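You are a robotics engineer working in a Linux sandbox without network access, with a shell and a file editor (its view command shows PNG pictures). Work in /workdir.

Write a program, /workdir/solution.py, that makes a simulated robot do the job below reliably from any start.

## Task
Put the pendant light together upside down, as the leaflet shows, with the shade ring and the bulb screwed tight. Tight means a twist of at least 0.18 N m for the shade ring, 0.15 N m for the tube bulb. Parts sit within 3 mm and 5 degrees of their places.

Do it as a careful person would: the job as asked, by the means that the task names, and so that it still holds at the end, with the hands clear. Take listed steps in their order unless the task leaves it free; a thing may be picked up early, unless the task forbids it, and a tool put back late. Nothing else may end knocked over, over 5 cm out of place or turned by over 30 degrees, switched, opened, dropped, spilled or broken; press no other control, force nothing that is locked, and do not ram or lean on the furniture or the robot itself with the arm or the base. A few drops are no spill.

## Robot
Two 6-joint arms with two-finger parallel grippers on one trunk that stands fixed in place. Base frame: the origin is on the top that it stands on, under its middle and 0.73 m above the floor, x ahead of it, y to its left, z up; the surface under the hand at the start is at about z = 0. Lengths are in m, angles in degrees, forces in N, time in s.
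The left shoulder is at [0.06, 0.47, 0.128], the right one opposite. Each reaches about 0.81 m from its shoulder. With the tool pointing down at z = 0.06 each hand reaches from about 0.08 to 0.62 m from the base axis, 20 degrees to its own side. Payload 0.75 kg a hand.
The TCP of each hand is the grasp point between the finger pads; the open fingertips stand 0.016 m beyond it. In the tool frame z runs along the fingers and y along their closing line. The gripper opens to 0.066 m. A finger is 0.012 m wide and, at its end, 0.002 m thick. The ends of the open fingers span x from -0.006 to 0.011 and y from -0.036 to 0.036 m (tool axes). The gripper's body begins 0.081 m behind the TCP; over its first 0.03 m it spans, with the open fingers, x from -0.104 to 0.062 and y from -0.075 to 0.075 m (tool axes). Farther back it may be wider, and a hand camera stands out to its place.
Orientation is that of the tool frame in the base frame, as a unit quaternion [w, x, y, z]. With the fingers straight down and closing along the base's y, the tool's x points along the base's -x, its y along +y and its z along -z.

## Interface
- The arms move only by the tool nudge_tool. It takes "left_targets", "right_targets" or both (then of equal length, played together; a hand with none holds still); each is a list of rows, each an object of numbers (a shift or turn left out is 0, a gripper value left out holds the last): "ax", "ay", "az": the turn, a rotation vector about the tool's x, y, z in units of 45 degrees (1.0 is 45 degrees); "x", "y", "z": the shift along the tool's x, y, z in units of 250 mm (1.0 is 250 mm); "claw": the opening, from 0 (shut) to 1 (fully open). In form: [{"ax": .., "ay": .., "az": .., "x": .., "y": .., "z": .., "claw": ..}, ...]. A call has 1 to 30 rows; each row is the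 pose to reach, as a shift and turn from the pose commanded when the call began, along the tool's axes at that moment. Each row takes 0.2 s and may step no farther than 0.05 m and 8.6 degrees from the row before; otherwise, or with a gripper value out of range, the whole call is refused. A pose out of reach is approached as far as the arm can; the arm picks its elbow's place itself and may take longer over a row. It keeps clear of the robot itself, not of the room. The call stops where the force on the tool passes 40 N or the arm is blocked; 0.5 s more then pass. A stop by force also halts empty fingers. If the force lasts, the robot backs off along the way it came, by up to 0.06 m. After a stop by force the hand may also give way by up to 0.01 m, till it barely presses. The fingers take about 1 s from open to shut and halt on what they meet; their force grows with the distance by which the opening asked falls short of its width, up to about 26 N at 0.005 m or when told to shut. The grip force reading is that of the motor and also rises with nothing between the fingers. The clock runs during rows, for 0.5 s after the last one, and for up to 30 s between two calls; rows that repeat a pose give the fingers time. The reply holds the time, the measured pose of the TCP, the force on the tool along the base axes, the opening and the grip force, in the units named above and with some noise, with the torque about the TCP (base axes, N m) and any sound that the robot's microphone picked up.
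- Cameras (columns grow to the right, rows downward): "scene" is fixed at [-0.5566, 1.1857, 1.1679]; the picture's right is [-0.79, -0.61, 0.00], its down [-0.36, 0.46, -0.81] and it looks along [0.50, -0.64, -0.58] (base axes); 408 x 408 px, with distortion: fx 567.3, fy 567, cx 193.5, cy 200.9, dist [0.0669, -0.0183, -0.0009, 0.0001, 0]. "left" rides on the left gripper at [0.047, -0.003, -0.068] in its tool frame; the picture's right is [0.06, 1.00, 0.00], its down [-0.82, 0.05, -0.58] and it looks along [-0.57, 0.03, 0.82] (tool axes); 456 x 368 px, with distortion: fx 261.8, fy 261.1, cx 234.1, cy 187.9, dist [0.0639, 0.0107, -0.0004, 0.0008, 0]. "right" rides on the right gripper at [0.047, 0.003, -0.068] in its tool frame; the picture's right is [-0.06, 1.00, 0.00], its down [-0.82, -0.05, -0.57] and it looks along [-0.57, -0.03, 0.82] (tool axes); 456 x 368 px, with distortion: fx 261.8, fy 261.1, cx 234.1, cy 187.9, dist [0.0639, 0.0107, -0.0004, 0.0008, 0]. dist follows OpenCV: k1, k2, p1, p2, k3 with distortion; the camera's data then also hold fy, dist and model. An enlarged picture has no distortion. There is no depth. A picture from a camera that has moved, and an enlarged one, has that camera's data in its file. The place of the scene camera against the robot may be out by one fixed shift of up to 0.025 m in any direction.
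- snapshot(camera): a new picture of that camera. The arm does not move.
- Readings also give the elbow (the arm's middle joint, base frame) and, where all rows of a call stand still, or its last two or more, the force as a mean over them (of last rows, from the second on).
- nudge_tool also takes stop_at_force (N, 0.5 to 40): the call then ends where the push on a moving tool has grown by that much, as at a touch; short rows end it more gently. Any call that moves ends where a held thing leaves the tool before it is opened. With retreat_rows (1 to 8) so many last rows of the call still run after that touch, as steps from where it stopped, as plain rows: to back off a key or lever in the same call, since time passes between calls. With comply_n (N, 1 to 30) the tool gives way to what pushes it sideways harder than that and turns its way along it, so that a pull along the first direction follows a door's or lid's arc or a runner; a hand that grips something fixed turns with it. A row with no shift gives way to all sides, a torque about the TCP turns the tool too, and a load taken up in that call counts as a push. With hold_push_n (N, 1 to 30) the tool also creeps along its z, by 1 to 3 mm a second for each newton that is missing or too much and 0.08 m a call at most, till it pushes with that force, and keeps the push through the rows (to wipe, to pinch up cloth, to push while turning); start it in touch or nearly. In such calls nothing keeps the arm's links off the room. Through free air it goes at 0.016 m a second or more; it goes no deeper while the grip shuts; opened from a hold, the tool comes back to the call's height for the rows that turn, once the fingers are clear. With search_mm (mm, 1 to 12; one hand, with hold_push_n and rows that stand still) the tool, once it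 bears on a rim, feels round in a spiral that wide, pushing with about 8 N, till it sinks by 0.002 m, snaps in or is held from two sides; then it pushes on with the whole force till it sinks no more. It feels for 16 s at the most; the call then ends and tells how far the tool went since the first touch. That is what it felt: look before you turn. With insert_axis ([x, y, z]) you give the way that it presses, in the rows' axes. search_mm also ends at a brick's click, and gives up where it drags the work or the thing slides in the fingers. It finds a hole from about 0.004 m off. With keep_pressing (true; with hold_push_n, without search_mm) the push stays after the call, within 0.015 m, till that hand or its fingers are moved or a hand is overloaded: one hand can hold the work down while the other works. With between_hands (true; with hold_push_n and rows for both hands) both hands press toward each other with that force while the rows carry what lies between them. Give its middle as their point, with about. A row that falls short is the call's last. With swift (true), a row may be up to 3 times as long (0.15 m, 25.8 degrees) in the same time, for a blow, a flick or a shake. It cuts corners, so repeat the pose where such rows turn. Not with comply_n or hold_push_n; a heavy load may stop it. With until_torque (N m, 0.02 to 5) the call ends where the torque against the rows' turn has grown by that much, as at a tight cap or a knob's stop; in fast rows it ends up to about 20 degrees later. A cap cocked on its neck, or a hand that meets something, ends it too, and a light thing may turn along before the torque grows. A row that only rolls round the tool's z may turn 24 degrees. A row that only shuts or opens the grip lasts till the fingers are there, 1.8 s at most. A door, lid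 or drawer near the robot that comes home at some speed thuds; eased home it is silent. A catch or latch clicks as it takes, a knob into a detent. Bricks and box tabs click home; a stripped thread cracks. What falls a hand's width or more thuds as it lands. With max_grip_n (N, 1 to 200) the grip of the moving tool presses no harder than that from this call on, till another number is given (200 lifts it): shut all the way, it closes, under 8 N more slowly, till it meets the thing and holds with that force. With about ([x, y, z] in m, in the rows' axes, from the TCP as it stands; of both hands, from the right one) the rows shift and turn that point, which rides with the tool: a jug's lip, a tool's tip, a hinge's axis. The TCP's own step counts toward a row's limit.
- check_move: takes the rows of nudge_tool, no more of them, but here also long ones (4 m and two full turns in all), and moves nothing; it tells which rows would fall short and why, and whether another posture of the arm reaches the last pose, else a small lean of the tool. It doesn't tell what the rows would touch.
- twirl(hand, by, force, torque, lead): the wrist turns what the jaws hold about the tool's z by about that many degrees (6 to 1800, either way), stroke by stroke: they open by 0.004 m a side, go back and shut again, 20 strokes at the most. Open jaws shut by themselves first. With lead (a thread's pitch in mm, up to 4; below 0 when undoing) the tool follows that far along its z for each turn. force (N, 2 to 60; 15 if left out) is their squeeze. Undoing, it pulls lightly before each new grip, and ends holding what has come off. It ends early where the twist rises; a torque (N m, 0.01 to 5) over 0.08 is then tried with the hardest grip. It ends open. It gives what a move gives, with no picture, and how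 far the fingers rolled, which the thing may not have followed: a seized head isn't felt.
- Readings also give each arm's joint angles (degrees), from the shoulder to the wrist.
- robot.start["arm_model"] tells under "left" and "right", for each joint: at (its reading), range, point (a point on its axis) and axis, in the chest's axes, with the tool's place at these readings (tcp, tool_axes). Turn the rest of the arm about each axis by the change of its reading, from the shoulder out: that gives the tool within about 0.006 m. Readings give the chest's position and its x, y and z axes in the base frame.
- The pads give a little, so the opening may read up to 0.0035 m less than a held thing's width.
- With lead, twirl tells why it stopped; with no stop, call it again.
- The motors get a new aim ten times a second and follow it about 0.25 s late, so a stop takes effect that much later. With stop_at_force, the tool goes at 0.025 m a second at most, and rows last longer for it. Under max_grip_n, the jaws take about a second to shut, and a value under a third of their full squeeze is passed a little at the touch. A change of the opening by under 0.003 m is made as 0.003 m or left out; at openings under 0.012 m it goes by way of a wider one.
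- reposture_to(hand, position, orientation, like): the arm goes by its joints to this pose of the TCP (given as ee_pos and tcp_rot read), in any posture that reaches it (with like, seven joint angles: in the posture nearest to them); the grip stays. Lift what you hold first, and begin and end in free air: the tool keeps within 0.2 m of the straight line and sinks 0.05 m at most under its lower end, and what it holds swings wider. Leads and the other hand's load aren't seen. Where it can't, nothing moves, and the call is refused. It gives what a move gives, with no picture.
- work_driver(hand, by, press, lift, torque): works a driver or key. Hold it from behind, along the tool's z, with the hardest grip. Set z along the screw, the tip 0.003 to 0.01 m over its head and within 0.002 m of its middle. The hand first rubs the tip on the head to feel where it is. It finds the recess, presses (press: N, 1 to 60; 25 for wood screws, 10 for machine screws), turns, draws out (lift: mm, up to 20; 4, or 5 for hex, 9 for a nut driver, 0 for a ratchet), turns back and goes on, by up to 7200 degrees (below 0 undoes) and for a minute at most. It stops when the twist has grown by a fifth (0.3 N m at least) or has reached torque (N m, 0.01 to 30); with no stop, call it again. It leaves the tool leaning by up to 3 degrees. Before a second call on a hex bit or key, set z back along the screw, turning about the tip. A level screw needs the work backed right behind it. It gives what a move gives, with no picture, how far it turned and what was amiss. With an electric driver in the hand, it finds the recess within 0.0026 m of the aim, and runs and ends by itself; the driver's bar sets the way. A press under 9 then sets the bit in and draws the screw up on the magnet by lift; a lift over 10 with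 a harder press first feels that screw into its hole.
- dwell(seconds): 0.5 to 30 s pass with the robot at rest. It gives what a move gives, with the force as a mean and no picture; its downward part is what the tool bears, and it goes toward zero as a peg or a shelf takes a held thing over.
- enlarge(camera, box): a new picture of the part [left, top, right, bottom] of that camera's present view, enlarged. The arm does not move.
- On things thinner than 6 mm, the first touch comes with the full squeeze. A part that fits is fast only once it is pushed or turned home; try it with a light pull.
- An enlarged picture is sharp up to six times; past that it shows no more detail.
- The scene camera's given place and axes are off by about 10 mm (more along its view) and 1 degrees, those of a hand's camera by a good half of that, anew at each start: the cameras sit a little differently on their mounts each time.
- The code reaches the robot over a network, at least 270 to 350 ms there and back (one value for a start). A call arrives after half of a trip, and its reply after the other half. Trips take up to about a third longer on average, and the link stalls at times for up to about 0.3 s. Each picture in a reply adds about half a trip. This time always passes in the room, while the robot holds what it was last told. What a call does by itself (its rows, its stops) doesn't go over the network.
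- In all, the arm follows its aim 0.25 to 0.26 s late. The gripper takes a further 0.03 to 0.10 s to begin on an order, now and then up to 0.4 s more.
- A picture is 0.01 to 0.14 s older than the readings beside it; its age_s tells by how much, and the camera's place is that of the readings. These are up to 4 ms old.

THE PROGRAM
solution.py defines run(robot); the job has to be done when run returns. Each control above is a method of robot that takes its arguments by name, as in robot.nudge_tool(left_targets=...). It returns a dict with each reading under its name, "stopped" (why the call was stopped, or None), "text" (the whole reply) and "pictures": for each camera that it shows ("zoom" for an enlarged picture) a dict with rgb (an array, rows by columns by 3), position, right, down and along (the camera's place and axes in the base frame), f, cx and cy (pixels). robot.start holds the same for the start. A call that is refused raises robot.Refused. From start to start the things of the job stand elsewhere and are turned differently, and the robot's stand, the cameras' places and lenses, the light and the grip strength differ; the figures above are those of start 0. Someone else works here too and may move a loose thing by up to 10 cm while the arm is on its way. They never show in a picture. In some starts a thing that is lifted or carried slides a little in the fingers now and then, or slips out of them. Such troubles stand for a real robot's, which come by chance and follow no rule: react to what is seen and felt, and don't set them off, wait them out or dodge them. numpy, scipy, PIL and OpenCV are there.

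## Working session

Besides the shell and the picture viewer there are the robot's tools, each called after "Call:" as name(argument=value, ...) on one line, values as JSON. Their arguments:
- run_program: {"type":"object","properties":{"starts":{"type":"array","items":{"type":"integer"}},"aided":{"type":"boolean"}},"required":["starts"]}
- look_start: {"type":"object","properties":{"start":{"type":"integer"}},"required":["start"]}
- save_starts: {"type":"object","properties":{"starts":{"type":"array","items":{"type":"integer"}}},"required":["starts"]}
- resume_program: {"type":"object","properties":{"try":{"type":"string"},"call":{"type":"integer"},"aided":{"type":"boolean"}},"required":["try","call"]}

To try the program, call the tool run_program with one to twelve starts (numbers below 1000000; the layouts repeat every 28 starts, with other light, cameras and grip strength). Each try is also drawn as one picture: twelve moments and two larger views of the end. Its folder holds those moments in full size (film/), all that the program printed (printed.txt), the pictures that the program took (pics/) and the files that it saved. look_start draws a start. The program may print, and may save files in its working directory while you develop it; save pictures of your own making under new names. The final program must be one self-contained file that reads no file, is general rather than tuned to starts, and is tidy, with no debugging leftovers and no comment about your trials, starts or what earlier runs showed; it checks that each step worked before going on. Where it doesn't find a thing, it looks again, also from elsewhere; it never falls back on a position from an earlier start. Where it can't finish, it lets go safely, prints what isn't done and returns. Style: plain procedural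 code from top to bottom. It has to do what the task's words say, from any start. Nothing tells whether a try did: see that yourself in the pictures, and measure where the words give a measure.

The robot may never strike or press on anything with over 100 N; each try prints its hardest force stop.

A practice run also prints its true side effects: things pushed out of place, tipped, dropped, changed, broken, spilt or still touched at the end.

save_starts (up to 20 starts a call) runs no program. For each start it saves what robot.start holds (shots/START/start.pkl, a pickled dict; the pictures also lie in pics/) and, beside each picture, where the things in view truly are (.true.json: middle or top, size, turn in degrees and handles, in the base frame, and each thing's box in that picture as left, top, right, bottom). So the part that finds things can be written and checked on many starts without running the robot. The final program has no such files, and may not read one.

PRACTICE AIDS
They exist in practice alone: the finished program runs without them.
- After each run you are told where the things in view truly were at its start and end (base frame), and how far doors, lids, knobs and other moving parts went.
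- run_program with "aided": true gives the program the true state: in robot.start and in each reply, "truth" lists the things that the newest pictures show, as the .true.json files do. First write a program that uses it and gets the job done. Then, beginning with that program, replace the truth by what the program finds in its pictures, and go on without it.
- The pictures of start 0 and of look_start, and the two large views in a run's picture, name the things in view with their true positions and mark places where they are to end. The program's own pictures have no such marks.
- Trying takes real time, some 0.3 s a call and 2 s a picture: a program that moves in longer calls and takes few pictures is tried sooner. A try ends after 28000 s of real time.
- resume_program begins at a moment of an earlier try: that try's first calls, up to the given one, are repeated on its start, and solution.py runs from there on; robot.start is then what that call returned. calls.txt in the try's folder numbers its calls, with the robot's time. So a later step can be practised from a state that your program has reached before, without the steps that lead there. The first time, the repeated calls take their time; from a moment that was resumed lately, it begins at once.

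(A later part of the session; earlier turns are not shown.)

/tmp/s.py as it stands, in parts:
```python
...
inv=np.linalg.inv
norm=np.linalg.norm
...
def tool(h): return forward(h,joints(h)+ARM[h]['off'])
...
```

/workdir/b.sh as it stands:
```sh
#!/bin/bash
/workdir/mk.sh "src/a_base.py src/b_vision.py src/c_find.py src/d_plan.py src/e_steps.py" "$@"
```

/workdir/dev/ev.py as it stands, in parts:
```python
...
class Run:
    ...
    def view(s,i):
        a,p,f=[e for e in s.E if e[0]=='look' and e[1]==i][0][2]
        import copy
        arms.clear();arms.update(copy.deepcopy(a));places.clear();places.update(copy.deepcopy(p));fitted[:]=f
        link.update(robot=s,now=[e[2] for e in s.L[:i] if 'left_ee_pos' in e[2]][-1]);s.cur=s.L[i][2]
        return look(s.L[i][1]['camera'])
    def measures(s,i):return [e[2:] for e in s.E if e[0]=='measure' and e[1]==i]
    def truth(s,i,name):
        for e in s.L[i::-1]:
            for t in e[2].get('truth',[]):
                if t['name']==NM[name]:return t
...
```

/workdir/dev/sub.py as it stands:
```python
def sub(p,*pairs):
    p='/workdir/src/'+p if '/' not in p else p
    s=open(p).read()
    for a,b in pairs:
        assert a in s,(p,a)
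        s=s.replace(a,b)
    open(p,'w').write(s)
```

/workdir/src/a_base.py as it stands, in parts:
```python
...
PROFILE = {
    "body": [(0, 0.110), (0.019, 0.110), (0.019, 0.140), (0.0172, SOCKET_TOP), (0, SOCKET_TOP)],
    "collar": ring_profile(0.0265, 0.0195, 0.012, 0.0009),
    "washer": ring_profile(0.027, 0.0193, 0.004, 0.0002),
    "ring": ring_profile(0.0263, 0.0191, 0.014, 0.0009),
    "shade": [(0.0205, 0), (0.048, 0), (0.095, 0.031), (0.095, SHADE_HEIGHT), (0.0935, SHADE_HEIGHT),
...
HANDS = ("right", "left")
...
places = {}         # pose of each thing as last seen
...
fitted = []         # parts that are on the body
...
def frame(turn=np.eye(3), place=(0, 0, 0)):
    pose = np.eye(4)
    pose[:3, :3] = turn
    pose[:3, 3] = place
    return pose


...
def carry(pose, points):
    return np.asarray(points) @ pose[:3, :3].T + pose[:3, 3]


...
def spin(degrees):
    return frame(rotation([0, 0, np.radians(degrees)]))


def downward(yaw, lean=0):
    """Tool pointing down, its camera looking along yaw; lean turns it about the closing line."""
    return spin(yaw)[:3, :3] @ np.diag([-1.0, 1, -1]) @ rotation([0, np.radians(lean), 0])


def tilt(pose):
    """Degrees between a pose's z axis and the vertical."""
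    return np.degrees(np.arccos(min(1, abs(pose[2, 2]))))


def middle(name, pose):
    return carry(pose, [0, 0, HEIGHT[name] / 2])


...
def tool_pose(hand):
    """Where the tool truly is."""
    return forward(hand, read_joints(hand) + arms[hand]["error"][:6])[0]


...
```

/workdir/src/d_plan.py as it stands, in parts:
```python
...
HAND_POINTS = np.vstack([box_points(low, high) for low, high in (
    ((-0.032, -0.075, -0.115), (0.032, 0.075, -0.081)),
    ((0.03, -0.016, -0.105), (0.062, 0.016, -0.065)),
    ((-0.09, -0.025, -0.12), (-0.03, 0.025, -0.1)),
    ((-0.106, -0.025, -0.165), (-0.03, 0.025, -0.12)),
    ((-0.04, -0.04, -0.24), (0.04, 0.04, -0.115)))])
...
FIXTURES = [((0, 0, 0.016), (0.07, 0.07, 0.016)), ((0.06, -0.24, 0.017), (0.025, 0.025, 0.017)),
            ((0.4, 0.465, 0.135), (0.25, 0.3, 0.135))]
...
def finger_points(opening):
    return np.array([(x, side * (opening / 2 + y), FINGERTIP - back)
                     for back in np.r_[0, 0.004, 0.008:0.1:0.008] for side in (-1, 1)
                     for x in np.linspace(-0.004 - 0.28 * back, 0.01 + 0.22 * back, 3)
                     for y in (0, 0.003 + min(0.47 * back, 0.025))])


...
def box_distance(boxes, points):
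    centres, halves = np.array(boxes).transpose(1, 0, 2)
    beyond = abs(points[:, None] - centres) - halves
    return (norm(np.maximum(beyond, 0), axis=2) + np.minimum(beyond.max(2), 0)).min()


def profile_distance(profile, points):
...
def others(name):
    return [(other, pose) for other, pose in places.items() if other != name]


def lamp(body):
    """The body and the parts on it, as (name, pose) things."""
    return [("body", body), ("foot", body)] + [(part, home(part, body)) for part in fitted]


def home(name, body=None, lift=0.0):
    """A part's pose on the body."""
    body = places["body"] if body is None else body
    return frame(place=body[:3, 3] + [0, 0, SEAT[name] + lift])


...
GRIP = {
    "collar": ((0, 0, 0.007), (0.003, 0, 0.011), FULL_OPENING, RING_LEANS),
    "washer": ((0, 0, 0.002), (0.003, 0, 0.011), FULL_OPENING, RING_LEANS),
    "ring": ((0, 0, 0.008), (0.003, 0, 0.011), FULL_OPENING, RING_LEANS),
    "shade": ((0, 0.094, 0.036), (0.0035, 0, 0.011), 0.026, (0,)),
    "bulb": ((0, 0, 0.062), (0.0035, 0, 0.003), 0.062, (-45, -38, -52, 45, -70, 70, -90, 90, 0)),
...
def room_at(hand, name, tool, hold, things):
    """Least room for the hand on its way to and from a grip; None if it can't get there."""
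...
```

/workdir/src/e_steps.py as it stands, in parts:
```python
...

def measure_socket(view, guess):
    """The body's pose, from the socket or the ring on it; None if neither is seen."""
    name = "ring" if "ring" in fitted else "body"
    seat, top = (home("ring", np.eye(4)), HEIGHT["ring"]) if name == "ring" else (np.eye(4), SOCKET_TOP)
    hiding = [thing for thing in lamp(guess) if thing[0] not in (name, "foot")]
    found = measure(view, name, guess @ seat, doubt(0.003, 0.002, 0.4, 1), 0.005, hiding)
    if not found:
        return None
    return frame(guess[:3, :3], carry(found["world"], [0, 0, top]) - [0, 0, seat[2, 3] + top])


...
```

View /workdir/pics/m.png

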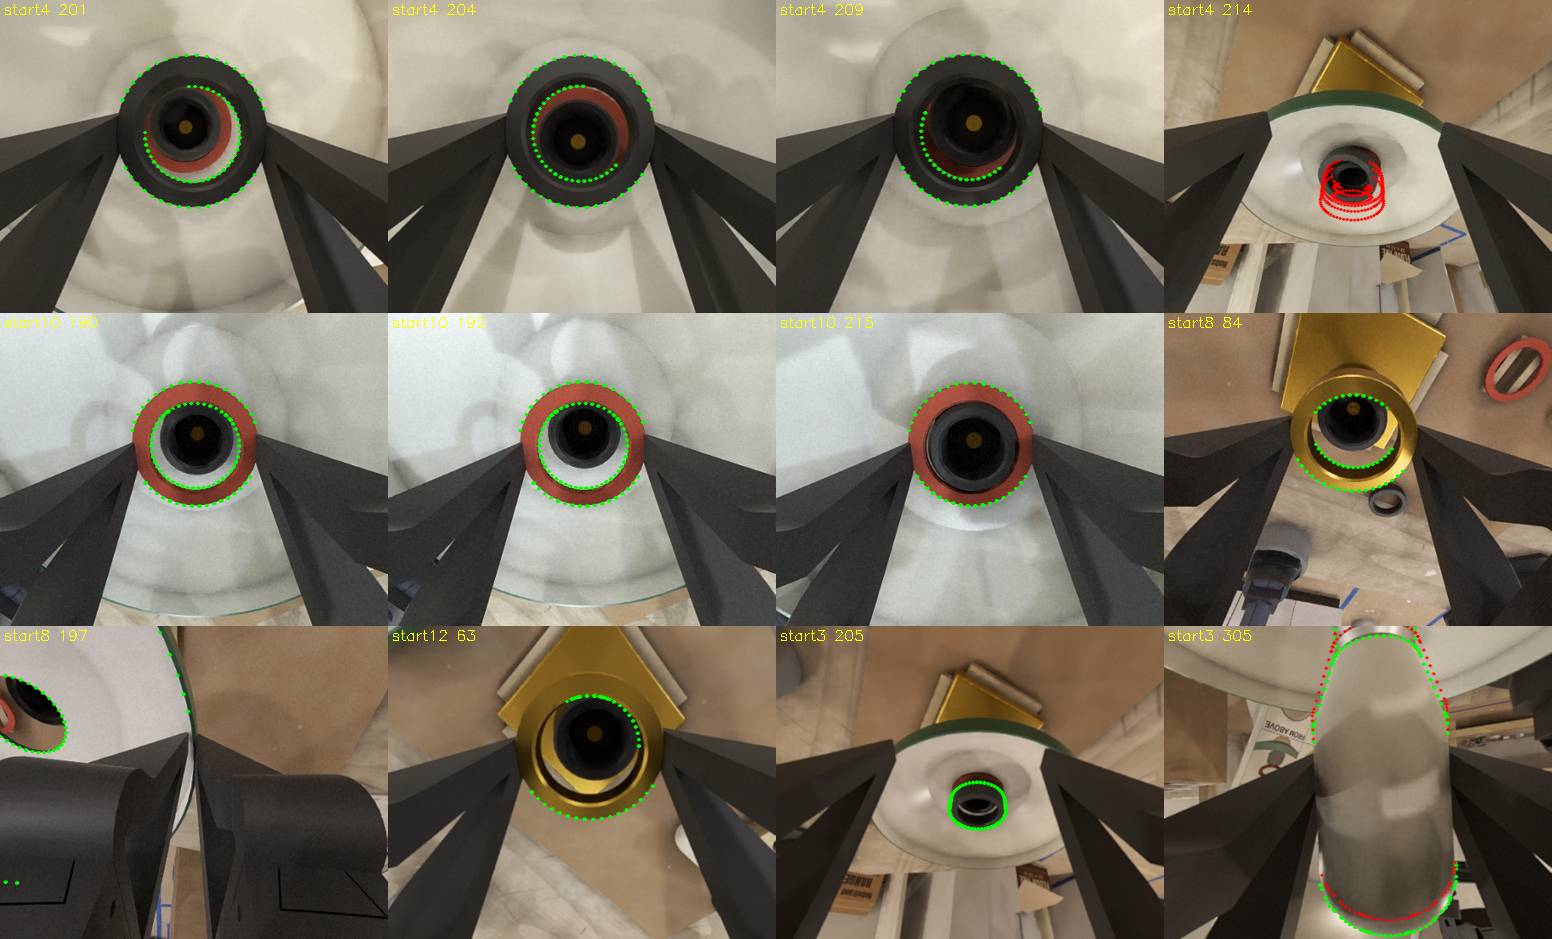

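```bash
cd /workdir && cat > /tmp/e.py <<'E'
exec(open('/workdir/dev/sub.py').read())
sub('e_steps.py',
("def measure_socket(view, guess):","def measure_socket(view, guess, load=()):"),
("""    hiding = [thing for thing in lamp(guess) if thing[0] not in (name, "foot")]
""","""    hiding = [thing for thing in lamp(guess) if thing[0] not in (name, "foot")] + list(load)
"""))
E
python3 /tmp/e.py; cat > dev/t9.py <<'E'
exec(open('/workdir/dev/ev.py').read().split("if __name__")[0])
import collections
S=collections.defaultdict(list)
for a in sys.argv[1:]:
    R=Run(a)
    for i in R.looks:
        M=[m for m in R.measures(i) if len(m[4]) and m[4][0][0]=='body' and m[4][1][0]=='foot' and m[2][1]==0.002 and m[5]]
        if not M:continue
        m=max(M,key=lambda m:m[5]['share']*m[5]['count']**.5);name=m[0];W=m[5]['world'];body=m[4][0][1]
        if W[2,3]<0.147:continue
        v=R.view(i);b=measure_socket(v,body,[(name,W)])
        t=(np.array(R.truth(i,name)['centre'])-R.truth(i,'body')['centre'])[:2]*1000
        h=inv(W)@tool_pose(v['hand']);lean=np.degrees(np.arctan2(h[2,0],-h[2,2]))
        e0=(middle(name,W)-body[:3,3])[:2]*1000-t
        e1=None if b is None else (middle(name,W)-b[:3,3])[:2]*1000-t
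        S[name].append('%s/%d l%.0f %.1f>%s'%(a[9:],(W[2,3]-.142)*1000,lean,norm(e0),'-' if b is None else '%.1f'%norm(e1)))
for n in S:print(n,'; '.join(S[n]))
E
python3 dev/t9.py $(cd runs; ls -d 026_*)
```

```text
Traceback (most recent call last):
  File "/workdir/dev/t9.py", line 7, in <module>
    M=[m for m in R.measures(i) if len(m[4]) and m[4][0][0]=='body' and m[4][1][0]=='foot' and m[2][1]==0.002 and m[5]]
                                                                        ~~~~^^^
IndexError: list index out of range
```

```bash
cd /workdir && sed -i 's/if len(m\[4\]) and/if len(m[4])>1 and/' dev/t9.py && python3 dev/t9.py $(cd runs; ls -d 026_*)
```

```text
collar 10/24 l-14 0.4>0.5; 10/21 l-13 0.3>0.5; 10/24 l-34 0.8>1.3; 10/20 l-34 0.8>1.3; 11/19 l-3 0.2>0.4; 11/16 l-3 0.8>0.7; 12/20 l13 1.1>1.4; 12/10 l13 1.0>0.8; 2/26 l1 1.8>1.1; 2/18 l1 1.9>1.4; 3/27 l-0 0.4>0.4; 3/16 l-0 0.0>0.9; 4/24 l1 1.6>0.3; 4/16 l1 0.2>1.1; 5/19 l-16 1.1>0.4; 5/11 l-16 0.8>1.0; 6/25 l0 0.5>0.3; 6/17 l0 0.8>0.6; 7/23 l0 0.5>0.3; 7/19 l1 0.7>0.3; 8/21 l0 1.1>0.7; 8/16 l-0 1.0>1.2; 9/21 l-0 0.1>0.4; 9/11 l0 0.1>0.4
shade 10/22 l-0 1.3>-; 10/15 l-1 0.5>-; 11/21 l-0 1.8>1.6; 11/11 l-0 1.1>-; 12/20 l-0 1.1>1.4; 12/16 l-0 0.8>0.9; 2/24 l-1 2.0>-; 2/10 l-4 1.9>-; 3/17 l-0 0.6>-; 3/12 l-0 0.2>1.0; 4/23 l-0 0.3>-; 4/15 l-0 0.6>-; 6/21 l1 1.3>-; 6/16 l1 0.7>0.4; 8/20 l-0 2.0>-; 8/14 l-0 1.8>1.5
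washer 10/17 l14 0.2>0.9; 10/20 l15 0.4>0.9; 11/24 l14 0.6>0.7; 11/22 l15 0.1>0.6; 12/21 l14 0.7>0.5; 12/18 l14 0.6>0.9; 2/23 l15 0.4>0.4; 2/17 l15 0.3>0.4; 3/21 l15 1.3>1.5; 3/13 l15 0.4>0.3; 4/21 l15 0.4>0.7; 4/20 l15 0.2>0.4; 6/27 l14 1.5>0.4; 6/19 l14 1.0>0.4
ring 11/26 l1 4.2>0.9; 11/18 l2 3.8>-; 12/21 l-14 0.6>-; 12/17 l-14 1.0>1.5; 2/22 l1 1.9>-; 2/18 l0 1.5>0.6; 3/20 l-14 1.2>-; 3/17 l-14 0.9>0.7; 4/26 l30 2.1>0.9; 4/10 l29 4.7>0.3; 6/24 l29 0.5>0.5; 6/18 l29 0.9>0.7
bulb 11/14 l-54 2.5>-; 11/22 l-56 2.0>-; 12/27 l-45 3.4>-; 12/23 l-44 3.0>-; 2/28 l-45 2.9>-; 2/20 l-46 3.2>-; 3/28 l-52 4.1>-; 3/17 l-52 3.6>-; 6/16 l-46 3.0>-; 6/20 l-45 3.3>-
```

```bash
cd /workdir && cat > /tmp/a.py <<'E'
exec(open('/workdir/dev/ev.py').read().split("if __name__")[0])
ims=[]
for a in ('026_start5','026_start7'):
    R=Run(a);v=R.view(R.looks[-1]);places['collar']=home('collar');fitted.append('collar')
    for n,p in places.items():print(n,middle(n,p)*1000,np.degrees(np.arctan2(p[1,2],p[0,2])).round(),tilt(p).round())
    pose=places['bulb'];on_part,on_tool,opening,leans=GRIP['bulb']
    for lean,yaw in itertools.product(leans[:-1],(0,180)):
        hold=spin(yaw)@frame(downward(0,lean),on_part-downward(0,lean)@on_tool);tool=pose@hold
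        if tool[2,2]<-.57:
            P=carry(tool,np.vstack([HAND_POINTS,finger_points(opening)]));local=carry(inv(places['body']),P)
            print(' ',lean,[room_at(h,'bulb',tool,hold,others('bulb')) for h in HANDS],'fix %.1f'%(box_distance(FIXTURES,local)*1000),{n:round(1000*profile_distance(PROFILE[n],carry(inv(p),P)),1) for n,p in others('bulb') if profile_distance(PROFILE[n],carry(inv(p),P))<.01})
E
python3 /tmp/a.py | sed 's/np.float64//g'; python3 dev/ev.py 3 1.1 026_start5 14 18 026_start7 14
```

```text
body [316.2  34.1  71. ] 0.0 0.0
shade [271.6 264.4  33.5] 0.0 0.0
bulb [209.   12.4  35.6] -64.0 89.0
washer [ 372.9 -103.7   22.7] 0.0 0.0
ring [ 316.6 -183.5   22. ] 0.0 0.0
collar [316.2  34.1 118. ] 0.0 0.0
  -45 [(-0.002429377188080749), None] fix -2.4 {'collar': (8.9)}
  -38 [(-0.0036890493753652526), None] fix -3.7 {}
  -52 [(-0.0022355413552654635), None] fix -2.2 {'collar': (5.2)}
  45 [(-0.001191108276781011), None] fix -1.2 {'collar': (6.7)}
  -70 [(-0.0035097613865391897), None] fix -3.5 {'collar': (4.3)}
  70 [(-0.0028745047695883374), None] fix -2.9 {'collar': (4.5)}
  -90 [(-0.002376942406446314), (-0.002376942406446314)] fix -2.4 {'collar': (4.5)}
  90 [(-0.0018144643528133497), None] fix -1.8 {'collar': (4.6)}
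body [267.9  -8.2  71. ] 0.0 0.0
shade [198.3 238.5  33.5] 0.0 0.0
bulb [ 279.1 -224.9   35.4] 72.0 89.0
washer [ 330.3 -149.1   24.3] 0.0 0.0
ring [ 220.6 -143.3   21.8] 0.0 0.0
collar [267.9  -8.2 118. ] 0.0 0.0
  -45 [None, None] fix -7.3 {}
  -38 [None, None] fix -9.8 {}
  -52 [None, None] fix -7.6 {}
  45 [None, None] fix -8.1 {}
  -70 [(-0.007355757426329421), None] fix -7.4 {}
  70 [(-0.006913886764623508), None] fix -6.9 {}
  -90 [(-0.007611753728818331), None] fix -7.6 {}
  90 [(-0.007594235315488369), None] fix -7.6 {}
```

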